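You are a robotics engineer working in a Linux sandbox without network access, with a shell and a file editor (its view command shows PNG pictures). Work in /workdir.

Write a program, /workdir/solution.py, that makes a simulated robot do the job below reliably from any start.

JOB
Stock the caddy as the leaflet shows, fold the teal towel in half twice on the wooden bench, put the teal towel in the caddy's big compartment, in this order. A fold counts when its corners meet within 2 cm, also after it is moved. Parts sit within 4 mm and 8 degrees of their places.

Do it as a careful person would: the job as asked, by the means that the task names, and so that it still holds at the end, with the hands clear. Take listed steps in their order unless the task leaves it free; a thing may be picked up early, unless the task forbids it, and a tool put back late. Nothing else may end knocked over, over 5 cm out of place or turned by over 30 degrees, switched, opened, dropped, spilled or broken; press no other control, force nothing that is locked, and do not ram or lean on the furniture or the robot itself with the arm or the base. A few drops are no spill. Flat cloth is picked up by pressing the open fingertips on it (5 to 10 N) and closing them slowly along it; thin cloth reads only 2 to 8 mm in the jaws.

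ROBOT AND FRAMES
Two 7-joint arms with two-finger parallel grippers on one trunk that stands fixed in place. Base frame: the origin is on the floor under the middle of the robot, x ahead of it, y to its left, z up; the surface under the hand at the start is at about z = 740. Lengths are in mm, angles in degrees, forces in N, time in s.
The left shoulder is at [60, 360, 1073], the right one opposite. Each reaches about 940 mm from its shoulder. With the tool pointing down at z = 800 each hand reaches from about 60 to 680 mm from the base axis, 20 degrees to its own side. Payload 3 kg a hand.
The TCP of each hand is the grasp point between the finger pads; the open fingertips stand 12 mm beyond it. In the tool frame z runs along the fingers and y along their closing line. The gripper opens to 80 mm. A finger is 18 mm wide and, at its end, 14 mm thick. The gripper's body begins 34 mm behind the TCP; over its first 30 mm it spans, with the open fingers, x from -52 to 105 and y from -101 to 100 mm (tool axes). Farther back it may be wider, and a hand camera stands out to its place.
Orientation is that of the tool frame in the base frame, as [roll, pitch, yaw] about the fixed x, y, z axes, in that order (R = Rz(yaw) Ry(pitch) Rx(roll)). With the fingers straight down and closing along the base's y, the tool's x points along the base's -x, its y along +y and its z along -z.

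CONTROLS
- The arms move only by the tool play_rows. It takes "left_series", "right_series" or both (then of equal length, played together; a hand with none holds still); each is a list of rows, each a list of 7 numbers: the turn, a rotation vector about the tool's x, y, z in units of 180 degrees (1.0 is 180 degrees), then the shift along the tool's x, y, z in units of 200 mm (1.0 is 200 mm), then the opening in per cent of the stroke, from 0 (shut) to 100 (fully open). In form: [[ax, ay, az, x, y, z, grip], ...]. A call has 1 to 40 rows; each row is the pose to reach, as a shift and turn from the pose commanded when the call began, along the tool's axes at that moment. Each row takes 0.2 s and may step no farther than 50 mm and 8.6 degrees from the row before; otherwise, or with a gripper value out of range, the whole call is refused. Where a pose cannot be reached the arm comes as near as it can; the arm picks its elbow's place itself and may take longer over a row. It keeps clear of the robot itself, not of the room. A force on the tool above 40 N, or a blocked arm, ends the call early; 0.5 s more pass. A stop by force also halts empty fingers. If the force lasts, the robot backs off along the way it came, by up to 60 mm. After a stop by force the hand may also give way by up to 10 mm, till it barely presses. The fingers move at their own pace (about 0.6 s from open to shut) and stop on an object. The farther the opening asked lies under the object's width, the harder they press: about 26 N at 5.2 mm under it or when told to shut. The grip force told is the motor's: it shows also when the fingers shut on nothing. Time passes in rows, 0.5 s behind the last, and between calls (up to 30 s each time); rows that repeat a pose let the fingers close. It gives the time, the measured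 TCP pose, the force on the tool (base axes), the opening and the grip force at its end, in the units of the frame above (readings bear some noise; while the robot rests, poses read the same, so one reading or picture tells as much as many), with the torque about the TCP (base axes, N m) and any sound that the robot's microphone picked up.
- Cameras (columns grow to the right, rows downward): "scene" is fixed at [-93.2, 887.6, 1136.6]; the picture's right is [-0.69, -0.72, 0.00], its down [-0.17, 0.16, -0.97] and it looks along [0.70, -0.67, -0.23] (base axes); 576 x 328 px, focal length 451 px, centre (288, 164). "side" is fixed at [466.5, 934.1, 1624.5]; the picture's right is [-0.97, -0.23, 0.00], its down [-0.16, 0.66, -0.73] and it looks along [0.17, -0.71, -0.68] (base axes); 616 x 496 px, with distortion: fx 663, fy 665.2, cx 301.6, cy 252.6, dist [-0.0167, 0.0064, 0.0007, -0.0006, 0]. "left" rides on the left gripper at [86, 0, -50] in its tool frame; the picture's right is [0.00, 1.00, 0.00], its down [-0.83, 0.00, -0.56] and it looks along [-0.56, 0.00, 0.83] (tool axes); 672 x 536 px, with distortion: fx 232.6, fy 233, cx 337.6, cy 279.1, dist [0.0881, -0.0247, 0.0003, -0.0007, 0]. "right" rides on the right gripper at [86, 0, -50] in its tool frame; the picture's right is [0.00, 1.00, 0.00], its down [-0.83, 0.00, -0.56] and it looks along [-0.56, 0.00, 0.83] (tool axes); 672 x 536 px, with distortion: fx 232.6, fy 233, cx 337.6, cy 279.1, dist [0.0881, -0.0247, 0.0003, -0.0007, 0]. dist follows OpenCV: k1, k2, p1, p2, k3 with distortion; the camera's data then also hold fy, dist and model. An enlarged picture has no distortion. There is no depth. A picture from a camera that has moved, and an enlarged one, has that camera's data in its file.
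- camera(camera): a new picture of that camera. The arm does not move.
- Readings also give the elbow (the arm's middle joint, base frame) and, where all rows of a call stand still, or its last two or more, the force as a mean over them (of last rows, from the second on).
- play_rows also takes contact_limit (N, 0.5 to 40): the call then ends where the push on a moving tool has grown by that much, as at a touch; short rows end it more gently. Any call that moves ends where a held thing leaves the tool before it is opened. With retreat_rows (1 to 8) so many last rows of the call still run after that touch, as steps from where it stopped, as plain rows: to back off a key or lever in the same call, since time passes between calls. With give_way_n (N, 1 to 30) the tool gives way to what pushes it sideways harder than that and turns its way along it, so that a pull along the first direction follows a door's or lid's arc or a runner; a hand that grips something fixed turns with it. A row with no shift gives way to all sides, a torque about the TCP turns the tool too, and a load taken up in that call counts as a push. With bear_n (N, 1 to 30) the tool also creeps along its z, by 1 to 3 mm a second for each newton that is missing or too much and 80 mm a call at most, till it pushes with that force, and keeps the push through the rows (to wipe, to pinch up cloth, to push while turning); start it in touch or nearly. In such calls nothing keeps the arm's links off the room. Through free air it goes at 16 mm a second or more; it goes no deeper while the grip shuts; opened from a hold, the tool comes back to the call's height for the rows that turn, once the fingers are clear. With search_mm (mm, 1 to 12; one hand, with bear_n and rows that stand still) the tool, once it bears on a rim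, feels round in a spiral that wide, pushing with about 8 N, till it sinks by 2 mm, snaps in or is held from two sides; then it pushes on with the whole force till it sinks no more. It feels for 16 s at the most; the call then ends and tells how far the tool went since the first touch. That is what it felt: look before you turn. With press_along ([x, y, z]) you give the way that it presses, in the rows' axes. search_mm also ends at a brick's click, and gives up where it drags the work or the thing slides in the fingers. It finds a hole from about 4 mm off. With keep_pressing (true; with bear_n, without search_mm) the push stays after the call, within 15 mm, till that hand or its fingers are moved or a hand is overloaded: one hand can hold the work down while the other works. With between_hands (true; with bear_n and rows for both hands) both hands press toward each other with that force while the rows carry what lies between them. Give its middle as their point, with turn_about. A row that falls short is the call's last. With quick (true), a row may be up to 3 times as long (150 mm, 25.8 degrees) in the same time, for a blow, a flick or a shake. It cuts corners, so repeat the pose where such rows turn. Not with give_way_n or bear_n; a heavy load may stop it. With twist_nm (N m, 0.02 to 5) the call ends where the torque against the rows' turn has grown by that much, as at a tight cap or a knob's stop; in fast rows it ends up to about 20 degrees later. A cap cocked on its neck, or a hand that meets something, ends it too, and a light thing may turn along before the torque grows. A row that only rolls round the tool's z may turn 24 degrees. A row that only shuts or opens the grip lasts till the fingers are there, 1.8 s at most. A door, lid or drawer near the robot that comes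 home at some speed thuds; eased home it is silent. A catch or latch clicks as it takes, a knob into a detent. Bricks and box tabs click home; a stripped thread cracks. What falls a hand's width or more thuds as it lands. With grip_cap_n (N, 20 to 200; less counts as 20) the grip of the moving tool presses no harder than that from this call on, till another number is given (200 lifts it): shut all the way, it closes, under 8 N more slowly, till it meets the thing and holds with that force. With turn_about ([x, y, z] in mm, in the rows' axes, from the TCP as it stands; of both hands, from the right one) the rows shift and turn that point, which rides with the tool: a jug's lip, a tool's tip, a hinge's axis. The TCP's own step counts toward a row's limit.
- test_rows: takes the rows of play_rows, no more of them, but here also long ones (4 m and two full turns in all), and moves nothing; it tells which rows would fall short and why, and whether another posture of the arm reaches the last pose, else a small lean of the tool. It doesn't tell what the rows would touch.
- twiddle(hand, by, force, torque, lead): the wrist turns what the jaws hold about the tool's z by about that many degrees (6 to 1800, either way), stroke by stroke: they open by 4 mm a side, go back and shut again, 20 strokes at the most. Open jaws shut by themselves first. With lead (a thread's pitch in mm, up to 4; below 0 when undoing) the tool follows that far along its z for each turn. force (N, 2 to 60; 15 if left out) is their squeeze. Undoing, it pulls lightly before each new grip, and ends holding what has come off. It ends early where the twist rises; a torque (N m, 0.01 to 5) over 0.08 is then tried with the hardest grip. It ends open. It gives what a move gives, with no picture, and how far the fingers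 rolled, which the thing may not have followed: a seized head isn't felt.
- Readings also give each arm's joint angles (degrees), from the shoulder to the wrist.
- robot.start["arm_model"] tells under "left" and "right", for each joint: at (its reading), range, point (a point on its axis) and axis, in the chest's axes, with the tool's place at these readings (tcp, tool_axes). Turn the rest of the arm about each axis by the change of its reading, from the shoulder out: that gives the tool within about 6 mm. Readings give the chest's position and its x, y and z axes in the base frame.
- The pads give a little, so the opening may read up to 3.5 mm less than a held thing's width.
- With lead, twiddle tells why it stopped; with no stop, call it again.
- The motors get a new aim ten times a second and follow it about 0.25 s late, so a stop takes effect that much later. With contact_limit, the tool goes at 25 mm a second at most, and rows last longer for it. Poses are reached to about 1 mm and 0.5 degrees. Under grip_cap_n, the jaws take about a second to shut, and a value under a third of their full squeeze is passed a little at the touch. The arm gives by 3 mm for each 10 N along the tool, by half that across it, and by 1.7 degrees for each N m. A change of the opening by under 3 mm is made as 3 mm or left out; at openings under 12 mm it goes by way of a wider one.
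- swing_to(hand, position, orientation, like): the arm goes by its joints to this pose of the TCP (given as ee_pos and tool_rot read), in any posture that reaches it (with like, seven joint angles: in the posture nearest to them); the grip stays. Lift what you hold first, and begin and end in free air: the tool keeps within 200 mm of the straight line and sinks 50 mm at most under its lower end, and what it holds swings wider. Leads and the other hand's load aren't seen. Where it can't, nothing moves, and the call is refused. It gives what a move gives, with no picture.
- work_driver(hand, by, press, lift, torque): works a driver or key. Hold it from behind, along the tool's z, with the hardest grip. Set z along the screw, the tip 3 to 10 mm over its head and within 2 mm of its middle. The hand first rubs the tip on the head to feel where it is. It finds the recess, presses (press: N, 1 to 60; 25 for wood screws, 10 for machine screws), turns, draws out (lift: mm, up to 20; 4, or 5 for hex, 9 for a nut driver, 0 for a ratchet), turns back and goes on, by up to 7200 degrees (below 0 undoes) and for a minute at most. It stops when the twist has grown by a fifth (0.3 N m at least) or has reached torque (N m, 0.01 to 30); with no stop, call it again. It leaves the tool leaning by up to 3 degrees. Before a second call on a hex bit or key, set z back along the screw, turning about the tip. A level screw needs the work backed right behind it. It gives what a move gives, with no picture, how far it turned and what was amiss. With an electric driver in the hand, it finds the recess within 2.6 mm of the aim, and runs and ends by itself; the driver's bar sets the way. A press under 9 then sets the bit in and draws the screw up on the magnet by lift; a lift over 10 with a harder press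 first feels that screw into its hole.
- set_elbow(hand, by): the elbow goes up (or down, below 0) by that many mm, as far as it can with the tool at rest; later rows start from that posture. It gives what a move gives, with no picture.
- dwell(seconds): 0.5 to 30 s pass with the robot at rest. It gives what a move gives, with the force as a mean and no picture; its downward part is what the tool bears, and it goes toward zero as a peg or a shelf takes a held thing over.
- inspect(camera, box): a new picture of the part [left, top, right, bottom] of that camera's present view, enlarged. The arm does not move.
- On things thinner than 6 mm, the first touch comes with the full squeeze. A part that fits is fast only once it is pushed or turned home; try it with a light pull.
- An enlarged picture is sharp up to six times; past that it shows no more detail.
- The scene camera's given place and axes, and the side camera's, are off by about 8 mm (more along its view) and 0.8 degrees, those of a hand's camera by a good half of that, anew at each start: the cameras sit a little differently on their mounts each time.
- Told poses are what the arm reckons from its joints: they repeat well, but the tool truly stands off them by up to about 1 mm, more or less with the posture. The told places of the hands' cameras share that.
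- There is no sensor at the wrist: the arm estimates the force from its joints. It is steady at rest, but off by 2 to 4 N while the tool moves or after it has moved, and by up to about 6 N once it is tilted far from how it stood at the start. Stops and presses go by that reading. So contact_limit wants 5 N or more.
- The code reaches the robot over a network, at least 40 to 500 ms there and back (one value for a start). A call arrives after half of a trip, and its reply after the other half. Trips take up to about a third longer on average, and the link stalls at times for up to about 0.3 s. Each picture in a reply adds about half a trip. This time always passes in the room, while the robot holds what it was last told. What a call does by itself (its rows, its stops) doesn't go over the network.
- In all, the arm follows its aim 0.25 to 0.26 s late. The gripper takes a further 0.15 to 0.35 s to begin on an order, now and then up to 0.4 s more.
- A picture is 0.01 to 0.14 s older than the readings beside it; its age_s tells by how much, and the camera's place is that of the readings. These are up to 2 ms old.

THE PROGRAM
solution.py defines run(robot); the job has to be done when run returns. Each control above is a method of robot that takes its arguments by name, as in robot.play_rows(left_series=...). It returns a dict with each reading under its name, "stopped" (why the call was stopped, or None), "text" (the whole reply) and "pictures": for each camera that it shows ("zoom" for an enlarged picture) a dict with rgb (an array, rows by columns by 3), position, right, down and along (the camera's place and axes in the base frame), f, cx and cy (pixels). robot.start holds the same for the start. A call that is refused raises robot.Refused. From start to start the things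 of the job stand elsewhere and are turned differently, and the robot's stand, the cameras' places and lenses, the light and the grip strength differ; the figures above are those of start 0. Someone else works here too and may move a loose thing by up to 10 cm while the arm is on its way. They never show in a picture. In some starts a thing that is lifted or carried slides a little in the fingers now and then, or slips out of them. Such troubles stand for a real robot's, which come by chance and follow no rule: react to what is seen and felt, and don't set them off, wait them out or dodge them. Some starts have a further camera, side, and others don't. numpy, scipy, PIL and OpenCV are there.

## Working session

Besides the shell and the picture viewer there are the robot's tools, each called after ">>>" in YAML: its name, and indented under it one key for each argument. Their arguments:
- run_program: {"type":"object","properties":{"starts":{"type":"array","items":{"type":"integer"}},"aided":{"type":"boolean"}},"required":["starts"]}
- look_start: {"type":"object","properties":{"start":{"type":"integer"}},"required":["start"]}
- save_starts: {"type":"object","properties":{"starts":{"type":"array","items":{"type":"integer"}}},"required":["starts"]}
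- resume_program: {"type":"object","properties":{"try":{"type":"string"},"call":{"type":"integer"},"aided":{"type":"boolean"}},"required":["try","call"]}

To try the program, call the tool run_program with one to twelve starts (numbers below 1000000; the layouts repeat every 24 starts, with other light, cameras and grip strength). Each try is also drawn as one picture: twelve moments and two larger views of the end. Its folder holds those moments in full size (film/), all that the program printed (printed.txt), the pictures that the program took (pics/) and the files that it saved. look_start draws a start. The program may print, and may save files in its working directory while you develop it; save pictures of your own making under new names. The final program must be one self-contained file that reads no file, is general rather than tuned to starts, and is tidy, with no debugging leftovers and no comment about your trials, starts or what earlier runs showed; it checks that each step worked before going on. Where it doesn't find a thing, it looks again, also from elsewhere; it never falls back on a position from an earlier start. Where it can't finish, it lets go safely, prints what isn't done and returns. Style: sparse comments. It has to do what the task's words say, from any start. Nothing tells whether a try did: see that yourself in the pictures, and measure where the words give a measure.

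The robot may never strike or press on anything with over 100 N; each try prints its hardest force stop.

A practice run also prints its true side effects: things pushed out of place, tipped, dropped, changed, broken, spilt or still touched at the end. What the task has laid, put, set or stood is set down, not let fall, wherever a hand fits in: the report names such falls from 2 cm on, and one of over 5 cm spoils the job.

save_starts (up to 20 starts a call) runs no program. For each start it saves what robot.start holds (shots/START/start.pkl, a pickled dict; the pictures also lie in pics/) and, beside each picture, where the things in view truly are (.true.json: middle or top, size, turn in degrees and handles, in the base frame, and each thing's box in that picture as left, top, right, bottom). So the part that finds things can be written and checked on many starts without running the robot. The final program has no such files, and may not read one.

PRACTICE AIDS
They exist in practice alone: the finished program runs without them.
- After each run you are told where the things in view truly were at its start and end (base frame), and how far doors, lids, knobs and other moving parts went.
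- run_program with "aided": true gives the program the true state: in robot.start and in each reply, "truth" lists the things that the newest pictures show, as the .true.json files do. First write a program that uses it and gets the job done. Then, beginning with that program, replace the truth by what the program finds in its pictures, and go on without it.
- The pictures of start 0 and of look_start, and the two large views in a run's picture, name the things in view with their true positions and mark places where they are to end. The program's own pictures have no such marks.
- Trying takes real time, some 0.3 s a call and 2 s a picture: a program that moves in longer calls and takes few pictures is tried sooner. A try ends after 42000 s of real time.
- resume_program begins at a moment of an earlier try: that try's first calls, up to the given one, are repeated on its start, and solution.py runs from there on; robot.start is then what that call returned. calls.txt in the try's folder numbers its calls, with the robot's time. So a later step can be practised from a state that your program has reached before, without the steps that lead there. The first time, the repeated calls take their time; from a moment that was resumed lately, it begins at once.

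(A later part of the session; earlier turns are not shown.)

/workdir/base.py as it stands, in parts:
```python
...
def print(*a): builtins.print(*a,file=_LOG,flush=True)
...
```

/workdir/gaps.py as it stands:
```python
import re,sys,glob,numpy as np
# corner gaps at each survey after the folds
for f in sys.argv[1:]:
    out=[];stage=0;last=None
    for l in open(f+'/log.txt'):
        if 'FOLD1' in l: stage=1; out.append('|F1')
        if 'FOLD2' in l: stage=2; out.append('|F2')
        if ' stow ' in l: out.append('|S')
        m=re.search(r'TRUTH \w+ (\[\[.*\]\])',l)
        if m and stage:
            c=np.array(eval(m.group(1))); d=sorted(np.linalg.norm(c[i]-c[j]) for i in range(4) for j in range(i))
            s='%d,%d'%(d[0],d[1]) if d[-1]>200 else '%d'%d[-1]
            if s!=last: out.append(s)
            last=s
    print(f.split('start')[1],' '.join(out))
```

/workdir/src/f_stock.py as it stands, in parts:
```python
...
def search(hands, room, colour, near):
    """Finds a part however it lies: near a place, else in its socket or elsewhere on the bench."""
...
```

>>> run_program:
  starts: [121,122,124,126,127,128,129,130,132,134,137,141]
  aided: true

```text
start 121: the program ran to its end; ended at 621 s after 364 calls; force stops 0; side effects: none; picture: runs/066_start121/film.png
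truly, at the start (base frame, mm): grey caddy middle [780.0, 45.0, 762.0], turned -123.0 degrees; green brush middle [702.0, 375.0, 758.0], turned -90.0 degrees; red brush middle [702.0, 335.0, 758.0], turned -90.0 degrees; yellow brush middle [702.0, 295.0, 758.0], turned -90.0 degrees; orange bottle middle [876.0, 518.0, 801.0], turned 46.0 degrees; blue bottle middle [908.0, 301.0, 805.0], turned -90.0 degrees; purple jar middle [834.0, 299.0, 768.0], turned -90.0 degrees; pink jar middle [834.0, 371.0, 768.0], turned -90.0 degrees; teal towel middle [733.0, -300.0, 762.0], its own corners [[749.0, -280.0, 741.0], [816.0, -365.0, 744.0], [764.0, -330.0, 788.0], [599.0, -251.0, 741.0]], 29% lying open; wooden bench top [980.0, 100.0, 740.0], turned -90.0 degrees; caddy's big compartment top [776.0, 89.0, 744.0], turned -123.0 degrees
truly, at the end (base frame, mm): grey caddy middle [760.0, 46.0, 762.0], turned -123.0 degrees; green brush middle [825.0, -51.0, 821.0], turned -122.0 degrees; red brush middle [875.0, 25.0, 821.0], turned -134.0 degrees; yellow brush middle [850.0, -12.0, 821.0], turned -120.0 degrees; orange bottle middle [791.0, -103.0, 805.0], turned 29.0 degrees; blue bottle middle [909.0, 78.0, 805.0], turned -149.0 degrees; purple jar middle [717.0, -56.0, 768.0], turned -102.0 degrees; pink jar middle [638.0, -3.0, 768.0], turned -146.0 degrees; teal towel middle [741.0, 73.0, 750.0], its own corners [[694.0, 158.0, 745.0], [705.0, 159.0, 747.0], [718.0, 175.0, 748.0], [708.0, 161.0, 745.0]], 28% lying open; wooden bench top [980.0, 100.0, 740.0], turned -90.0 degrees; caddy's big compartment top [756.0, 91.0, 744.0], turned -123.0 degrees; white drying tray middle [780.0, 335.0, 749.0], turned -90.0 degrees; caddy leaflet middle [1128.0, 117.0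, 873.0], turned -93.0 degrees
Done: the caddy is stocked, and the towel lies folded in its big compartment.

start 122: the program ran to its end; ended at 533 s after 320 calls; force stops 0; side effects: none; picture: runs/066_start122/film.png
truly, at the start (base frame, mm): grey caddy middle [802.0, 132.0, 762.0], turned -92.0 degrees; green brush middle [702.0, 425.0, 758.0], turned -90.0 degrees; red brush middle [702.0, 385.0, 758.0], turned -90.0 degrees; yellow brush middle [702.0, 345.0, 758.0], turned -90.0 degrees; orange bottle middle [901.0, 475.0, 801.0], turned -121.0 degrees; blue bottle middle [908.0, 351.0, 805.0], turned -90.0 degrees; purple jar middle [834.0, 349.0, 768.0], turned -90.0 degrees; pink jar middle [834.0, 421.0, 768.0], turned -90.0 degrees; teal towel middle [701.0, -235.0, 761.0], its own corners [[719.0, -247.0, 741.0], [729.0, -325.0, 741.0], [712.0, -286.0, 778.0], [614.0, -123.0, 741.0]], 31% lying open; wooden bench top [980.0, 150.0, 740.0], turned -90.0 degrees; caddy's big compartment top [776.0, 168.0, 744.0], turned -92.0 degrees
truly, at the end (base frame, mm): grey caddy middle [781.0, 133.0, 762.0], turned -92.0 degrees; green brush middle [887.0, 84.0, 821.0], turned -135.0 degrees; red brush middle [889.0, 174.0, 821.0], turned -146.0 degrees; yellow brush middle [889.0, 129.0, 821.0], turned -142.0 degrees; orange bottle middle [885.0, 21.0, 805.0], turned -74.0 degrees; blue bottle middle [891.0, 237.0, 805.0], turned -116.0 degrees; purple jar middle [797.0, 24.0, 768.0], turned -50.0 degrees; pink jar middle [701.0, 28.0, 768.0], turned -122.0 degrees; teal towel middle [759.0, 176.0, 748.0], its own corners [[829.0, 107.0, 749.0], [827.0, 103.0, 747.0], [824.0, 103.0, 746.0], [828.0, 110.0, 745.0]],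 28% lying open; wooden bench top [980.0, 150.0, 740.0], turned -90.0 degrees; caddy's big compartment top [755.0, 169.0, 744.0], turned -92.0 degrees; white drying tray middle [780.0, 384.0, 749.0], turned -90.0 degrees; caddy leaflet middle [1078.0, 202.0, 873.0], turned -87.0 degrees
Done: the caddy is stocked, and the towel lies folded in its big compartment.

start 124: the program ran to its end; ended at 671 s after 327 calls; force stops 0; side effects: none; picture: runs/066_start124/film.png
truly, at the start (base frame, mm): grey caddy middle [724.0, 17.0, 762.0], turned 84.0 degrees; green brush middle [652.0, 375.0, 758.0], turned -90.0 degrees; red brush middle [652.0, 335.0, 758.0], turned -90.0 degrees; yellow brush middle [652.0, 295.0, 758.0], turned -90.0 degrees; orange bottle middle [858.0, 369.0, 805.0], turned -90.0 degrees; blue bottle middle [840.0, 314.0, 805.0], turned 94.0 degrees; purple jar middle [784.0, 299.0, 768.0], turned -90.0 degrees; pink jar middle [784.0, 371.0, 768.0], turned -90.0 degrees; teal towel middle [694.0, -329.0, 760.0], its own corners [[721.0, -332.0, 741.0], [739.0, -429.0, 741.0], [687.0, -382.0, 781.0], [625.0, -211.0, 741.0]], 31% lying open; wooden bench top [930.0, 100.0, 740.0], turned -90.0 degrees; caddy's big compartment top [749.0, -21.0, 744.0], turned 84.0 degrees; white drying tray middle [730.0, 335.0, 749.0], turned -90.0 degrees
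truly, at the end (base frame, mm): grey caddy middle [725.0, 17.0, 762.0], turned 84.0 degrees; green brush middle [623.0, 72.0, 821.0], turned -143.0 degrees; red brush middle [613.0, -17.0, 821.0], turned 127.0 degrees; yellow brush middle [618.0, 28.0, 821.0], turned -147.0 degrees; orange bottle middle [629.0, 135.0, 805.0], turned -121.0 degrees; blue bottle middle [607.0, -79.0, 805.0], turned 95.0 degrees; purple jar middle [716.0, 126.0, 768.0], turned -169.0 degrees; pink jar middle [810.0, 117.0, 768.0], turned -136.0 degrees; teal towel middle [754.0, -2.0, 748.0], its own corners [[817.0, -81.0, 749.0], [814.0, -76.0, 747.0], [820.0, -71.0, 745.0], [819.0, -73.0, 750.0]], 27% lying open; wooden bench top [930.0, 100.0, 740.0], turned -90.0 degrees; caddy's big compartment top [749.0, -21.0, 744.0], turned 84.0 degrees; white drying tray middle [730.0, 335.0, 749.0], turned -90.0 degrees; caddy leaflet middle [1053.0, 152.0, 873.0], turned -98.0 degrees
Done: the caddy is stocked, and the towel lies folded in its big compartment.

start 126: the program ran to its end; ended at 562 s after 274 calls; force stops 0; side effects: none; picture: runs/066_start126/film.png
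truly, at the start (base frame, mm): grey caddy middle [701.0, 140.0, 762.0], turned -90.0 degrees; green brush middle [652.0, 425.0, 758.0], turned -90.0 degrees; red brush middle [652.0, 385.0, 758.0], turned -90.0 degrees; yellow brush middle [652.0, 345.0, 758.0], turned -90.0 degrees; orange bottle middle [828.0, 550.0, 801.0], turned 118.0 degrees; blue bottle middle [858.0, 351.0, 805.0], turned -90.0 degrees; purple jar middle [784.0, 349.0, 768.0], turned -90.0 degrees; pink jar middle [784.0, 421.0, 768.0], turned -90.0 degrees; teal towel middle [737.0, -293.0, 761.0], its own corners [[758.0, -289.0, 741.0], [810.0, -362.0, 741.0], [766.0, -322.0, 794.0], [628.0, -208.0, 741.0]], 30% lying open; wooden bench top [930.0, 150.0, 740.0], turned -90.0 degrees; caddy's big compartment top [673.0, 176.0, 744.0], turned -90.0 degrees; white drying tray middle [730.0, 385.0, 749.0], turned -90.0 degrees
truly, at the end (base frame, mm): grey caddy middle [701.0, 140.0, 762.0], turned -90.0 degrees; green brush middle [808.0, 95.0, 821.0], turned -132.0 degrees; red brush middle [809.0, 185.0, 821.0], turned -121.0 degrees; yellow brush middle [808.0, 140.0, 821.0], turned -148.0 degrees; orange bottle middle [808.0, 31.0, 805.0], turned 57.0 degrees; blue bottle middle [809.0, 249.0, 805.0], turned -115.0 degrees; purple jar middle [721.0, 33.0, 768.0], turned -62.0 degrees; pink jar middle [625.0, 32.0, 768.0], turned -143.0 degrees; teal towel middle [674.0, 184.0, 748.0], its own corners [[747.0, 119.0, 745.0], [743.0, 115.0, 751.0], [741.0, 110.0, 748.0], [740.0, 113.0, 745.0]], 27% lying open; wooden bench top [930.0, 150.0, 740.0], turned -90.0 degrees; caddy's big compartment top [673.0, 176.0, 744.0], turned -90.0 degrees; white drying tray middle [730.0,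 384.0, 749.0], turned -90.0 degrees; caddy leaflet middle [1066.0, 165.0, 873.0], turned -87.0 degrees
Done: the caddy is stocked, and the towel lies folded in its big compartment.

start 127: the program ran to its end; ended at 838 s after 464 calls; force stops 0; side effects: none; picture: runs/066_start127/film.png
truly, at the start (base frame, mm): grey caddy middle [733.0, 38.0, 762.0], turned 27.0 degrees; green brush middle [652.0, 375.0, 758.0], turned -90.0 degrees; red brush middle [652.0, 335.0, 758.0], turned -90.0 degrees; yellow brush middle [652.0, 295.0, 758.0], turned -90.0 degrees; orange bottle middle [858.0, 369.0, 805.0], turned -90.0 degrees; blue bottle middle [843.0, 291.0, 805.0], turned 85.0 degrees; purple jar middle [784.0, 299.0, 768.0], turned -90.0 degrees; pink jar middle [784.0, 371.0, 768.0], turned -90.0 degrees; teal towel middle [748.0, -288.0, 762.0], its own corners [[769.0, -292.0, 741.0], [812.0, -361.0, 741.0], [767.0, -331.0, 794.0], [670.0, -170.0, 741.0]], 31% lying open; wooden bench top [930.0, 100.0, 740.0], turned -90.0 degrees; caddy's big compartment top [714.0, -3.0, 744.0], turned 27.0 degrees
truly, at the end (base frame, mm): grey caddy middle [714.0, 37.0, 762.0], turned 26.0 degrees; green brush middle [708.0, 153.0, 821.0], turned 171.0 degrees; red brush middle [627.0, 114.0, 821.0], turned -134.0 degrees; yellow brush middle [667.0, 134.0, 821.0], turned -138.0 degrees; orange bottle middle [765.0, 181.0, 805.0], turned -177.0 degrees; blue bottle middle [570.0, 86.0, 805.0], turned 27.0 degrees; purple jar middle [802.0, 103.0, 768.0], turned -54.0 degrees; pink jar middle [844.0, 17.0, 768.0], turned 45.0 degrees; teal towel middle [689.0, -4.0, 748.0], its own corners [[721.0, 91.0, 748.0], [718.0, 89.0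, 746.0], [714.0, 92.0, 745.0], [715.0, 85.0, 751.0]], 28% lying open; wooden bench top [930.0, 100.0, 740.0], turned -90.0 degrees; caddy's big compartment top [695.0, -3.0, 744.0], turned 26.0 degrees; white drying tray middle [730.0, 335.0, 749.0], turned -90.0 degrees; caddy leaflet middle [1044.0, 25.0, 873.0], turned -89.0 degrees
Done: the caddy is stocked, and the towel lies folded in its big compartment.

start 128: the program ran to its end; ended at 485 s after 267 calls; force stops 0; side effects: none; picture: runs/066_start128/film.png
truly, at the start (base frame, mm): grey caddy middle [713.0, 70.0, 762.0], turned -76.0 degrees; green brush middle [652.0, 375.0, 758.0], turned -90.0 degrees; red brush middle [652.0, 335.0, 758.0], turned -90.0 degrees; yellow brush middle [652.0, 295.0, 758.0], turned -90.0 degrees; orange bottle middle [824.0, 456.0, 801.0], turned 86.0 degrees; blue bottle middle [858.0, 301.0, 805.0], turned -90.0 degrees; purple jar middle [784.0, 299.0, 768.0], turned -90.0 degrees; pink jar middle [784.0, 371.0, 768.0], turned -90.0 degrees; teal towel middle [660.0, -402.0, 759.0], its own corners [[673.0, -369.0, 741.0], [749.0, -450.0, 741.0], [686.0, -431.0, 788.0], [526.0, -356.0, 741.0]], 29% lying open; wooden bench top [930.0, 100.0, 740.0], turned -90.0 degrees; caddy's big compartment top [677.0, 97.0, 744.0], turned -76.0 degrees
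truly, at the end (base frame, mm): grey caddy middle [713.0, 71.0, 762.0], turned -75.0 degrees; green brush middle [828.0, 54.0, 821.0], turned -134.0 degrees; red brush middle [805.0, 142.0, 821.0], turned -89.0 degrees; yellow brush middle [817.0, 98.0, 821.0], turned -128.0 degrees; orange bottle middle [844.0, -7.0, 805.0], turned 170.0 degrees; blue bottle middle [790.0, 202.0, 805.0], turned -97.0 degrees; purple jar middle [760.0, -28.0, 768.0], turned -42.0 degrees; pink jar middle [666.0, -53.0, 768.0], turned -125.0 degrees; teal towel middle [675.0, 110.0, 748.0], its own corners [[760.0, 63.0, 745.0], [762.0, 62.0, 750.0], [760.0, 56.0, 749.0], [758.0, 59.0, 746.0]], 27% lying open; wooden bench top [930.0, 100.0, 740.0], turned -90.0 degrees; caddy's big compartment top [677.0, 97.0, 744.0], turned -75.0 degrees; white drying tray middle [730.0, 334.0, 749.0], turned -90.0 degrees; caddy leaflet middle [1075.0, 37.0, 873.0], turned -80.0 degrees
Done: the caddy is stocked, and the towel lies folded in its big compartment.

start 129: the program ran to its end; ended at 275 s after 93 calls; force stops 0; side effects: none; picture: runs/066_start129/film.png
truly, at the start (base frame, mm): grey caddy middle [795.0, 101.0, 762.0], turned -110.0 degrees; green brush middle [702.0, 425.0, 758.0], turned -90.0 degrees; red brush middle [702.0, 385.0, 758.0], turned -90.0 degrees; yellow brush middle [702.0, 345.0, 758.0], turned -90.0 degrees; orange bottle middle [916.0, 526.0, 801.0], turned 66.0 degrees; blue bottle middle [908.0, 351.0, 805.0], turned -90.0 degrees; purple jar middle [834.0, 349.0, 768.0], turned -90.0 degrees; pink jar middle [834.0, 421.0, 768.0], turned -90.0 degrees; teal towel middle [753.0, -281.0, 761.0], its own corners [[775.0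, -280.0, 741.0], [816.0, -344.0, 756.0], [765.0, -334.0, 781.0], [689.0, -170.0, 741.0]], 28% lying open; wooden bench top [980.0, 150.0, 740.0], turned -90.0 degrees; caddy's big compartment top [780.0, 144.0, 744.0], turned -110.0 degrees; white drying tray middle [780.0, 385.0, 749.0], turned -90.0 degrees
truly, at the end (base frame, mm): grey caddy middle [777.0, 102.0, 762.0], turned -109.0 degrees; green brush middle [934.0, -54.0, 765.0], turned 94.0 degrees; red brush middle [703.0, 383.0, 758.0], turned -90.0 degrees; yellow brush middle [703.0, 344.0, 758.0], turned -90.0 degrees; orange bottle middle [916.0, 526.0, 801.0], turned 66.0 degrees; blue bottle middle [909.0, 350.0, 805.0], turned -90.0 degrees; purple jar middle [835.0, 348.0, 768.0], turned -90.0 degrees; pink jar middle [835.0, 420.0, 768.0], turned -90.0 degrees; teal towel middle [753.0, -281.0, 761.0], its own corners [[775.0, -280.0, 741.0], [816.0, -344.0, 756.0], [765.0, -334.0, 781.0], [689.0, -170.0, 741.0]], 28% lying open; wooden bench top [980.0, 150.0, 740.0], turned -90.0 degrees; caddy's big compartment top [761.0, 144.0, 744.0], turned -109.0 degrees; caddy leaflet middle [1120.0, 107.0, 873.0], turned -79.0 degrees
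Not done: the caddy is not stocked; the towel is not folded and put away (the green brush is not in its socket).

start 130: the program ran to its end; ended at 552 s after 290 calls; force stops 0; side effects: none; picture: runs/066_start130/film.png
truly, at the start (base frame, mm): grey caddy middle [720.0, 27.0, 762.0], turned -13.0 degrees; green brush middle [652.0, 325.0, 758.0], turned -90.0 degrees; red brush middle [652.0, 285.0, 758.0], turned -90.0 degrees; yellow brush middle [652.0, 245.0, 758.0], turned -90.0 degrees; orange bottle middle [877.0, 401.0, 801.0], turned -143.0 degrees; blue bottle middle [841.0, 241.0, 805.0], turned -167.0 degrees; purple jar middle [784.0, 249.0, 768.0], turned -90.0 degrees; pink jar middle [784.0, 321.0, 768.0], turned -90.0 degrees; teal towel middle [743.0, -430.0, 759.0], its own corners [[762.0, -427.0, 741.0], [805.0, -502.0, 741.0], [771.0, -460.0, 794.0], [637.0, -333.0, 741.0]], 30% lying open; wooden bench top [930.0, 50.0, 740.0], turned -90.0 degrees; caddy's big compartment top [679.0, 8.0, 744.0], turned -13.0 degrees; white drying tray middle [730.0, 285.0, 749.0], turned -90.0 degrees
truly, at the end (base frame, mm): grey caddy middle [701.0, 29.0, 762.0], turned -12.0 degrees; green brush middle [768.0, 124.0, 821.0], turned -157.0 degrees; red brush middle [680.0, 143.0, 821.0], turned -145.0 degrees; yellow brush middle [724.0, 134.0, 821.0], turned -135.0 degrees; orange bottle middle [830.0, 111.0, 805.0], turned -156.0 degrees; blue bottle middle [620.0, 157.0, 805.0], turned 84.0 degrees; purple jar middle [811.0, 25.0, 768.0], turned 49.0 degrees; pink jar middle [791.0, -69.0, 768.0], turned -18.0 degrees; teal towel middle [650.0, 17.0, 748.0], its own corners [[733.0, 71.0, 752.0], [736.0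, 67.0, 748.0], [735.0, 67.0, 746.0], [728.0, 71.0, 745.0]], 27% lying open; wooden bench top [930.0, 50.0, 740.0], turned -90.0 degrees; caddy's big compartment top [661.0, 9.0, 744.0], turned -12.0 degrees; white drying tray middle [730.0, 283.0, 749.0], turned -89.0 degrees; caddy leaflet middle [1029.0, 60.0, 873.0], turned -92.0 degrees
Done: the caddy is stocked, and the towel lies folded in its big compartment.

start 132: the program ran to its end; ended at 596 s after 330 calls; force stops 0; side effects: none; picture: runs/066_start132/film.png
truly, at the start (base frame, mm): grey caddy middle [728.0, 109.0, 762.0], turned -178.0 degrees; green brush middle [652.0, 425.0, 758.0], turned -90.0 degrees; red brush middle [652.0, 385.0, 758.0], turned -90.0 degrees; yellow brush middle [652.0, 345.0, 758.0], turned -90.0 degrees; orange bottle middle [881.0, 508.0, 801.0], turned 46.0 degrees; blue bottle middle [858.0, 351.0, 805.0], turned -90.0 degrees; purple jar middle [784.0, 349.0, 768.0], turned -90.0 degrees; pink jar middle [784.0, 421.0, 768.0], turned -90.0 degrees; teal towel middle [719.0, -330.0, 763.0], its own corners [[733.0, -319.0, 741.0], [799.0, -386.0, 741.0], [743.0, -368.0, 787.0], [608.0, -233.0, 741.0]], 31% lying open; wooden bench top [930.0, 150.0, 740.0], turned -90.0 degrees; caddy's big compartment top [762.0, 138.0, 744.0], turned -178.0 degrees
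truly, at the end (base frame, mm): grey caddy middle [727.0, 167.0, 762.0], turned -178.0 degrees; green brush middle [686.0, 58.0, 821.0], turned -179.0 degrees; red brush middle [776.0, 63.0, 821.0], turned -148.0 degrees; yellow brush middle [731.0, 61.0, 821.0], turned -168.0 degrees; orange bottle middle [624.0, 56.0, 805.0], turned -14.0 degrees; blue bottle middle [839.0, 66.0, 805.0], turned -53.0 degrees; purple jar middle [619.0, 143.0, 768.0], turned -64.0 degrees; pink jar middle [616.0, 239.0, 768.0], turned -53.0 degrees; teal towel middle [749.0, 196.0, 748.0], its own corners [[810.0, 273.0, 745.0], [812.0, 269.0, 750.0], [816.0, 271.0, 748.0], [812.0, 267.0, 746.0]], 27% lying open; wooden bench top [930.0, 150.0, 740.0], turned -90.0 degrees; caddy's big compartment top [760.0, 197.0, 744.0], turned -178.0 degrees; white drying tray middle [730.0, 385.0, 749.0], turned -90.0 degrees; caddy leaflet middle [1033.0, 139.0, 873.0], turned -97.0 degrees
Done: the caddy is stocked, and the towel lies folded in its big compartment.

start 134: the program ran to its end; ended at 1003 s after 675 calls; force stops 0; side effects: none; picture: runs/066_start134/film.png
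truly, at the start (base frame, mm): grey caddy middle [720.0, 16.0, 762.0], turned -79.0 degrees; green brush middle [652.0, 325.0, 758.0], turned -90.0 degrees; red brush middle [652.0, 285.0, 758.0], turned -90.0 degrees; yellow brush middle [652.0, 245.0, 758.0], turned -90.0 degrees; orange bottle middle [887.0, 391.0, 801.0], turned 49.0 degrees; blue bottle middle [858.0, 251.0, 805.0], turned -90.0 degrees; purple jar middle [784.0, 249.0, 768.0], turned -90.0 degrees; pink jar middle [784.0, 321.0, 768.0], turned -90.0 degrees; teal towel middle [744.0, -402.0, 759.0], its own corners [[762.0, -409.0, 741.0], [774.0, -503.0, 741.0], [735.0, -454.0, 781.0], [688.0, -275.0, 741.0]], 31% lying open; wooden bench top [930.0, 50.0, 740.0], turned -90.0 degrees; caddy's big compartment top [686.0, 45.0, 744.0], turned -79.0 degrees
truly, at the end (base frame, mm): grey caddy middle [711.0, 20.0, 762.0], turned -79.0 degrees; green brush middle [824.0, -3.0, 821.0], turned -116.0 degrees; red brush middle [807.0, 85.0, 821.0], turned -94.0 degrees; yellow brush middle [815.0, 41.0, 821.0], turned -130.0 degrees; orange bottle middle [836.0, -65.0, 805.0], turned 15.0 degrees; blue bottle middle [793.0, 147.0, 805.0], turned -131.0 degrees; purple jar middle [751.0, -82.0, 768.0], turned -69.0 degrees; pink jar middle [657.0, -102.0, 768.0], turned -124.0 degrees; teal towel middle [675.0, 65.0, 748.0], its own corners [[758.0, 7.0, 750.0], [756.0, 9.0, 748.0], [759.0, 19.0, 745.0], [758.0, 15.0, 750.0]], 27% lying open; wooden bench top [930.0, 50.0, 740.0], turned -90.0 degrees; caddy's big compartment top [676.0, 49.0, 744.0], turned -79.0 degrees; white drying tray middle [730.0, 285.0, 749.0], turned -90.0 degrees; caddy leaflet middle [1061.0, -2.0, 873.0], turned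 -81.0 degrees
Done: the caddy is stocked, and the towel lies folded in its big compartment.

start 137: the program ran to its end; ended at 761 s after 380 calls; force stops 0; side effects: none; picture: runs/066_start137/film.png
truly, at the start (base frame, mm): grey caddy middle [741.0, -44.0, 762.0], turned -121.0 degrees; green brush middle [652.0, 275.0, 758.0], turned -90.0 degrees; red brush middle [652.0, 235.0, 758.0], turned -90.0 degrees; yellow brush middle [652.0, 195.0, 758.0], turned -90.0 degrees; orange bottle middle [864.0, 347.0, 801.0], turned -133.0 degrees; blue bottle middle [858.0, 201.0, 805.0], turned -90.0 degrees; purple jar middle [784.0, 199.0, 768.0], turned -90.0 degrees; pink jar middle [784.0, 271.0, 768.0], turned -90.0 degrees; teal towel middle [769.0, -411.0, 761.0], its own corners [[787.0, -421.0, 741.0], [771.0, -494.0, 742.0], [802.0, -441.0, 789.0], [709.0, -292.0, 741.0]], 26% lying open; wooden bench top [930.0, 0.0, 740.0], turned -90.0 degrees; caddy's big compartment top [736.0, 1.0, 744.0], turned -121.0 degrees; white drying tray middle [730.0, 235.0, 749.0], turned -90.0 degrees
truly, at the end (base frame, mm): grey caddy middle [720.0, -45.0, 762.0], turned -122.0 degrees; green brush middle [789.0, -138.0, 821.0], turned -124.0 degrees; red brush middle [836.0, -62.0, 821.0], turned -151.0 degrees; yellow brush middle [811.0, -101.0, 821.0], turned 164.0 degrees; orange bottle middle [755.0, -192.0, 805.0], turned -142.0 degrees; blue bottle middle [869.0, -8.0, 805.0], turned -158.0 degrees; purple jar middle [681.0, -146.0, 768.0], turned -27.0 degrees; pink jar middle [599.0, -96.0, 768.0], turned -138.0 degrees; teal towel middle [704.0, -16.0, 749.0], its own corners [[684.0, 82.0, 752.0], [685.0, 76.0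, 748.0], [678.0, 78.0, 745.0], [683.0, 77.0, 753.0]], 27% lying open; wooden bench top [930.0, 0.0, 740.0], turned -90.0 degrees; caddy's big compartment top [715.0, 0.0, 744.0], turned -122.0 degrees; white drying tray middle [730.0, 236.0, 749.0], turned -90.0 degrees; caddy leaflet middle [1056.0, 29.0, 873.0], turned -87.0 degrees
Done: the caddy is stocked, and the towel lies folded in its big compartment.

start 141: the program ran to its end; ended at 1002 s after 605 calls; force stops 0; side effects: none; picture: runs/066_start141/film.png
truly, at the start (base frame, mm): grey caddy middle [729.0, -1.0, 762.0], turned -165.0 degrees; green brush middle [652.0, 325.0, 758.0], turned -90.0 degrees; red brush middle [652.0, 285.0, 758.0], turned -90.0 degrees; yellow brush middle [652.0, 245.0, 758.0], turned -90.0 degrees; orange bottle middle [902.0, 416.0, 801.0], turned 96.0 degrees; blue bottle middle [858.0, 251.0, 805.0], turned -90.0 degrees; purple jar middle [784.0, 249.0, 768.0], turned -90.0 degrees; pink jar middle [784.0, 321.0, 768.0], turned -90.0 degrees; teal towel middle [712.0, -405.0, 761.0], its own corners [[725.0, -366.0, 741.0], [786.0, -460.0, 741.0], [722.0, -458.0, 788.0], [601.0, -316.0, 741.0]], 31% lying open; wooden bench top [930.0, 50.0, 740.0], turned -90.0 degrees; caddy's big compartment top [756.0, 36.0, 744.0], turned -165.0 degrees; white drying tray middle [730.0, 285.0, 749.0], turned -90.0 degrees
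truly, at the end (base frame, mm): grey caddy middle [711.0, -2.0, 762.0], turned -164.0 degrees; green brush middle [697.0, -117.0, 821.0], turned -169.0 degrees; red brush middle [783.0, -92.0, 821.0], turned -140.0 degrees; yellow brush middle [740.0, -105.0, 821.0], turned -160.0 degrees; orange bottle middle [637.0, -133.0, 805.0], turned 52.0 degrees; blue bottle middle [843.0, -76.0, 805.0], turned -131.0 degrees; purple jar middle [612.0, -50.0, 768.0], turned -99.0 degrees; pink jar middle [586.0, 42.0, 768.0], turned 179.0 degrees; teal towel middle [656.0, -389.0, 741.0], its own corners [[813.0, -526.0, 741.0], [520.0, -543.0, 741.0], [500.0, -250.0, 730.0], [788.0, -236.0, 741.0]], 100% lying open; wooden bench top [930.0, 50.0, 740.0], turned -90.0 degrees; caddy's big compartment top [737.0, 35.0, 744.0], turned -164.0 degrees
Not done: the towel is not folded and put away; the towel does not lie well in the big compartment (the towel does not fold neatly).
```

```bash
cd /workdir; python3 gaps.py runs/066_*; python3 signed.py runs/066_* 2>&1 | head -14; for r in runs/066_*; do echo "${r#*start}: $(grep -h ' bite ' $r/log.txt | awk '{printf "%s%s ", substr($4,1,1), $5}') | drags $(grep -c ' drag ' $r/log.txt) located $(grep -c located $r/log.txt) missed $(grep -c MISSED $r/log.txt) stops $(grep -c 'left the tool' $r/log.txt)"; done
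```

```text
121 |F1 5,7 6,7 6,9 |F2 25 26 27 26 25 |S 22 31 29
122 |F1 2,3 3,3 2,3 |F2 6 5 6 5 |S 7 20 8
124 |F1 4,4 4,6 |F2 12 |S 10 17 10 11
126 |F1 2,3 |F2 10 9 |S 21 11
127 |F1 3,4 2,4 4,9 |F2 11 10 11 |S 42 9
128 |F1 1,2 2,2 2,3 1,3 |F2 7 |S 6 22 7 8
129 
130 |F1 2,3 3,3 3,7 3,4 |F2 9 8 9 |S 8 30 9
132 |F1 2,4 3,4 4,5 |F2 8 9 8 |S 7 26 7
134 |F1 284,289 288,290 288,293 288,294 288,291 288,290 290,290 284,286 152,155 |F1 4,4 4,12 |F2 10 |S 39 12 13
137 |F1 3,5 3,6 5,7 6,10 |F2 15 16 |S 13 24 10
141 
 121 F2  -5/  0  18/  9   0/  2 z 2 | pre  -5/  1  20/  8   1/  2 z 2 | l t 15 side -180 z 797 [4.1] | end  10/ 10  27/ 10   6/  8 z 3
 122 F2   2/  0   1/ -3   0/ -3 z 5 | pre   3/  1   3/ -3   0/ -3 z 4 | l t  0 side    0 z 779 [6.2] | end   7/  3   7/  0   2/ -1 z 4
 124 F2  -2/  0   8/  1  -4/  2 z 5 | pre  -4/  0   6/  1  -6/  2 z 5 | r t-18 side -180 z 797 [4.7] | end   6/  5  10/  1   2/  0 z 5
 126 F2  -3/ -1   7/  0   1/ -4 z 6 | pre  -3/ -1   6/  0   1/ -3 z 6 | l t  0 side    0 z 779 [6.9] | end   6/  7   9/  6   3/  4 z 6
 127 F2  -4/ -1   4/  2  -7/  2 z 7 | pre  -4/ -1   3/  4  -8/  3 z 6 | l t  0 side    0 z 779 [7] | end   2/  4   5/  4  -2/  6 z 6
 128 F2  -2/ -1   5/ -1  -1/ -4 z 4 | pre  -2/  0   5/ -1  -1/ -4 z 4 | r t-18 side    0 z 781 [5] | end   3/  2   6/  1   1/ -1 z 5
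 130 F2   3/ -2   8/ -1   2/ -4 z 8 | pre   3/ -1   7/ -1   1/ -4 z 8 | r t-18 side    0 z 781 [4.9] | end   7/  2   8/  2   4/ -1 z 7
 132 F2  -3/  3   5/  1   1/  0 z 5 | pre  -3/  3   5/  2   1/  0 z 5 | l t  0 side -180 z 780 [6.5] | end   1/  6   5/  2   1/  4 z 5
 134 F2  -2/  0   4/  0  -6/  0 z 5 | pre  -2/  0   4/  0  -6/  0 z 5 | r t-18 side    0 z 781 [5.1] | end   9/  4  11/  3   3/  1 z 5
 137 F2  -5/  0  10/  1   0/  1 z 8 | pre  -5/  0  11/  1   0/  1 z 7 | r t  0 side  180 z 780 [5.5] | end   1/  7   6/  3   1/  4 z 8
121: l23.5 r28.0 l23.5 r35.0 r42.0 l39.0  | drags 13 located 0 missed 0 stops 0
122: l32.0 r29.0 l33.0 r29.5 r36.0 l42.0  | drags 10 located 0 missed 0 stops 0
124: l26.5 r35.0 l27.0 r35.5 r40.0 r42.0  | drags 9 located 1 missed 1 stops 0
126: l26.5 r34.5 l27.5 r35.0 r42.0 l41.5  | drags 6 located 0 missed 0 stops 0
127: l27.5 r32.0 l28.0 r32.0 r35.0 l42.0  | drags 8 located 5 missed 1 stops 2
128: l26.5 r31.5 l28.5 r32.0 r39.0 r42.0  | drags 5 located 0 missed 0 stops 0
129:  | drags 0 located 3 missed 0 stops 1
130: l26.5 r31.0 l28.0 r31.5 r41.0 r42.0  | drags 6 located 0 missed 0 stops 0
132: l27.0 r32.0 l26.5 r32.5 r35.5 l42.0  | drags 6 located 2 missed 0 stops 2
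134: l0.0 r24.0 l25.0 r22.0 l25.0 r33.0 r38.5 r42.0  | drags 40 located 2 missed 0 stops 2
137: l25.0 r34.5 l25.0 r35.0 r38.0 r42.0  | drags 7 located 3 missed 0 stops 2
141:  | drags 45 located 0 missed 0 stops 0
```

```bash
cd /workdir && grep -v " test \|guess\|spotted\|votes" runs/066_start129/log.txt | cut -c1-170 | sed -n 5,40p; echo; grep " towel \| hold \|SPREAD\| drag \| bite \| held " runs/066_start141/log.txt | cut -c1-130 | head -60
```

```text
 27  70.5 outlooks [1.2,1.7,2.6] pull 20
 39  98.9 transfer left green 9.2 refused 0 grasp [704,424,762] [-0.2,-28] 0.0 place [864,25,833] [-49.6,62]
 41 106.0 before grasp [625,425,758] [0.5,-0.1,0] clarity 26.5 like 10.0
 43 112.4 stopped stopped in row 7 (left hand): the force on the tool changed by as much as was asked; the commanded pose now lies on the row's line, as far along as the 
 44 114.2 holds 11.7 [-0.1,0.2,5.1]
 46 114.2 hover [-49.6,61.9] early 10.0 merit 9.8
 47 122.7 stopped stopped in row 26 (left hand): the held thing left the tool; the commanded pose is now the measured one
 60 153.8 located green from [858,34] at [880,-2,782] [7.2,-6.6,-2.2] 29.1
 62 172.7 swing left [-31,-26,0,148,0,57,-31] None
 63 175.6 swing right [7,-31,-35,147,-20,61,-14] None
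 76 208.2 located green from [880,-2] at [880,-2,780] [7.2,-6.6,-2.1] 27.2
 78 224.5 swing left [-30,-26,-0,148,-0,57,-30] None
 79 225.9 swing right [5,-31,-34,147,-19,60,-15] None
 92 260.0 located green from [880,-2] at [880,-2,781] [7.2,-6.6,-2.2] 27.5
 92 260.0 Traceback (most recent call last):
  File "solution.py", line 2099, in run
    steps[0][1](hands, room)
    ~~~~~~~~~~~^^^^^^^^^^^^^
  File "solution.py", line 1507, in stock_caddy
    seat(hands, room, colour)
    ~~~~^^^^^^^^^^^^^^^^^^^^^
  File "solution.py", line 1473, in seat
    raise Failed(f"the {colour} {KINDS[colour].name} is not in its socket")
<run_path>.Failed: the green brush is not in its socket

 93 274.6 GAPS [58,68,77,140,185,216]

200 406.1 towel [158,255] -15.3 area 31.3 filled 31.4 creases 147 [-54.8,23.1] False
200 406.1 hold 35.3 356 50
205 414.0 drag 9.4 [-54.6,0] [[114,210,-55],[205,305,-90]] z 754.2 True
209 428.0 towel [258,190] -35.5 area 63.4 filled 63.3 creases 127 [-224,-52] False
209 428.0 hold 7.0 354 66
214 434.9 drag 9.9 [7.3,0] [[112,165,7],[205,305,-90]] z 754.2 True
219 453.5 towel [218,157] -38.1 area 83.1 filled 84.2 creases 18 [-193,-10] False
219 453.5 hold -11.7 354 66
224 461.0 drag 6.9 [7.9,24] [[364,175,-172],[295,180,-180]] z 755.2 True
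228 473.8 towel [141,179] -44.2 area 93.0 filled 98.7 creases 1 [-138,68] False
233 482.3 drag 9.5 [-44.2,0] [[213,109,136],[264,180,180]] z 754.3 True
237 493.9 towel [161,183] -8.6 area 97.0 filled 96.2 creases 0 [-37.5,6.7] True
242 500.7 drag 9.9 [-8.6,0] [[261,168,171],[264,180,180]] z 754.0 True
246 512.1 towel [181,178] 2.2 area 97.5 filled 98.3 creases 3 [-28.4,-39.6] True
251 518.4 drag 10.0 [0,0] [[131,176,0],[75,176,-2]] z 753.9 True
255 525.0 towel [157,180] 2.0 area 98.4 filled 99.3 creases 0 [-4.2,-14.4] True
260 532.2 drag 10.0 [-0,0] [[107,179,0],[75,179,-2]] z 754.0 True
264 537.8 towel [151,181] 3.2 area 98.4 filled 99.2 creases 1 [4.6,-11.7] True
269 544.5 drag 10.0 [0,0] [[101,178,0],[75,178,-3]] z 754.2 True
273 550.2 towel [151,181] 3.2 area 98.4 filled 99.2 creases 1 [4.7,-11.7] True
278 557.0 drag 10.0 [0,0] [[101,178,0],[75,178,-3]] z 755.2 True
282 563.3 towel [151,181] 3.2 area 98.4 filled 99.0 creases 0 [4.5,-11.8] True
287 570.6 drag 10.0 [0,0] [[101,178,0],[75,178,-3]] z 755.4 True
291 576.4 towel [151,181] 3.2 area 98.5 filled 99.0 creases 0 [4.6,-11.7] True
296 582.9 drag 10.0 [-0,0] [[101,178,0],[75,178,-3]] z 753.9 True
300 588.5 towel [142,182] 4.5 area 98.1 filled 98.8 creases 0 [17,-6.1] True
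305 595.1 drag 10.0 [0,0] [[92,178,0],[75,178,-5]] z 754.7 True
309 600.4 towel [142,182] 4.5 area 98.1 filled 98.9 creases 0 [16.7,-6.3] True
314 607.0 drag 10.0 [-0,0] [[92,178,0],[75,178,-4]] z 755.4 True
318 612.6 towel [141,182] 4.5 area 98.0 filled 98.8 creases 0 [17.2,-6] True
323 619.2 drag 10.0 [0,0] [[92,178,0],[75,178,-5]] z 754.9 True
327 624.8 towel [142,182] 4.5 area 98.0 filled 98.8 creases 0 [16.9,-6.4] True
332 631.4 drag 10.0 [-0,0] [[92,178,0],[75,178,-5]] z 754.8 True
336 636.9 towel [142,182] 4.5 area 98.0 filled 98.8 creases 0 [16.7,-6.6] True
341 643.5 drag 10.0 [0,0] [[92,178,0],[75,178,-5]] z 753.2 True
345 649.1 towel [142,182] 4.5 area 98.0 filled 98.8 creases 0 [16.8,-6.4] True
350 655.7 drag 10.0 [-0,0] [[92,178,0],[75,178,-5]] z 754.5 True
354 661.8 towel [142,182] 4.5 area 98.0 filled 98.8 creases 0 [16.9,-6.3] True
359 669.4 drag 10.0 [0,0] [[92,178,0],[75,178,-5]] z 754.5 True
363 674.9 towel [142,182] 4.5 area 97.9 filled 98.8 creases 0 [17,-6.2] True
368 681.4 drag 10.0 [0,0] [[92,178,0],[75,178,-5]] z 754.9 True
372 687.2 towel [142,182] 4.5 area 98.0 filled 98.9 creases 0 [16.9,-6.2] True
377 693.7 drag 10.0 [-0,0] [[92,178,0],[75,178,-4]] z 753.9 True
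381 699.0 towel [142,182] 4.5 area 98.0 filled 98.8 creases 0 [16.9,-6.5] True
386 705.9 drag 10.0 [-0,0] [[92,178,0],[75,178,-5]] z 754.0 True
390 711.4 towel [142,182] 4.5 area 98.1 filled 98.8 creases 0 [16.8,-6.3] True
395 718.1 drag 10.0 [0,0] [[92,178,0],[75,178,-4]] z 754.3 True
399 723.4 towel [142,182] 4.5 area 98.1 filled 98.9 creases 0 [16.8,-6.4] True
404 729.9 drag 10.0 [0,0] [[92,178,0],[75,178,-5]] z 753.5 True
408 735.1 towel [142,182] 4.5 area 98.1 filled 98.9 creases 0 [16.8,-6.3] True
413 741.6 drag 10.0 [-0,0] [[92,178,0],[75,178,-4]] z 754.0 True
417 747.5 towel [142,182] 4.4 area 98.1 filled 98.9 creases 0 [16.9,-6] True
422 754.0 drag 10.0 [0,0] [[92,178,0],[75,178,-4]] z 755.3 True
426 759.3 towel [142,182] 4.5 area 98.0 filled 98.8 creases 0 [17,-6.2] True
431 765.9 drag 10.0 [0,0] [[92,178,0],[75,178,-5]] z 754.5 True
435 771.9 towel [142,182] 4.5 area 98.1 filled 98.9 creases 0 [16.8,-6.3] True
440 778.5 drag 10.0 [0,0] [[92,178,0],[75,178,-4]] z 754.2 True
444 783.8 towel [142,182] 4.5 area 98.0 filled 98.8 creases 0 [16.9,-6.3] True
449 790.3 drag 10.0 [-0,0] [[92,178,0],[75,178,-5]] z 754.1 True
453 795.6 towel [141,182] 4.5 area 98.0 filled 98.8 creases 0 [17.2,-5.9] True
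```

```bash
cd /workdir && cat > nudges.py <<'EOF'
import re,sys,numpy as np
for run in sys.argv[1:]:
    L=open(run+'/log.txt').read().splitlines(); out=[]
    def tr(l):
        m=re.search(r'TRUTH \w+ (\[\[.*\]\])',l); return np.array(eval(m.group(1)),float) if m else None
    for i,l in enumerate(L):
        m=re.search(r'drag \S+ \S+ (\[\[.*\]\]) z (\S+) True',l)
        if not m: continue
        a,b=np.array(eval(m.group(1)))
        if abs(a[2]-b[2])>8 or not any(k in L[i-2] for k in (' towel ',' box ')) or np.linalg.norm((b-a)[:2])>90 or a[2]>150: continue
        c0=tr(L[i-1]); c1=next((tr(x) for x in L[i+1:] if tr(x) is not None),None)
        if c0 is None or c1 is None: continue
        w=(b-a)[:2]; top=(c0[:,2]>738)&(c1[:,2]>738); mv=(c1-c0)[top].mean(0)[:2]@w/np.linalg.norm(w)
        out.append('%s%d>%d@%s'%('t' if ' towel ' in L[i-2] else 'b',np.linalg.norm(w),mv,m.group(2)[2:]))
    print(run[5:],' '.join(out[:11]))
EOF
python3 nudges.py runs/066_* runs/060_*
```

```text
066_start121 t27>9@2.8 t13>9@2.0 b75>70@3.9 b29>32@4.9
066_start122 t13>6@2.7 t5>3@1.8 b67>59@3.7 b7>2@4.3 b25>25@5.3
066_start124 t36>16@3.2 t18>16@1.6 b56>54@2.1
066_start126 t26>20@1.6 b58>57@1.9 b26>27@4.0
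066_start127 t25>22@1.2 b62>61@2.0 b24>22@4.2
066_start128 t31>26@1.3 b51>51@2.1
066_start129 
066_start130 t34>29@1.6 b55>54@2.0
066_start132 t20>16@1.7 b56>55@2.4 b25>25@4.8
066_start134 t28>5@2.6 t17>0@3.3 t16>5@2.7 t12>5@1.8 t54>36@3.3 t17>3@2.5 t13>4@2.1 t10>0@3.0 t10>0@3.2 t10>0@3.7 t10>0@4.0
066_start137 t26>19@1.9
066_start141 t56>22@3.9 t32>6@4.0 t26>0@4.2 t26>0@5.2 t26>0@5.4 t26>6@3.9 t17>0@4.7 t17>0@5.4 t17>0@4.9 t17>0@4.8 t17>0@3.2
060_start101 t32>12@3.0 t19>11@3.2 t7>5@1.5 b84>87@2.2 b21>18@4.7 b24>21@4.4
060_start107 t34>29@1.5 b59>58@2.4
060_start109 t35>31@1.6 b60>58@2.2 b26>28@5.0
060_start111 t19>15@1.9
060_start112 
060_start114 t25>21@1.1 b59>57@1.6
060_start115 t25>5@3.5 t18>2@2.7 t15>0@4.2 t15>0@4.7 t14>13@1.7 b63>33@4.6 b28>20@3.2 b7>5@2.2 b24>25@4.7
060_start116 t20>14@1.9 b65>63@2.2 b25>24@4.6
060_start118 t52>2@4.4 t49>46@1.5 b67>42@4.7 b24>0@5.1 b25>15@3.5 b8>0@4.8 b8>0@4.9 b8>3@3.1 b25>24@4.9
060_start119 t29>25@1.1 b55>54@1.8
060_start96 t36>25@2.6 t9>7@1.7 b56>54@2.3 b24>23@4.3
060_start99 t29>23@1.4 b51>52@2.5
```

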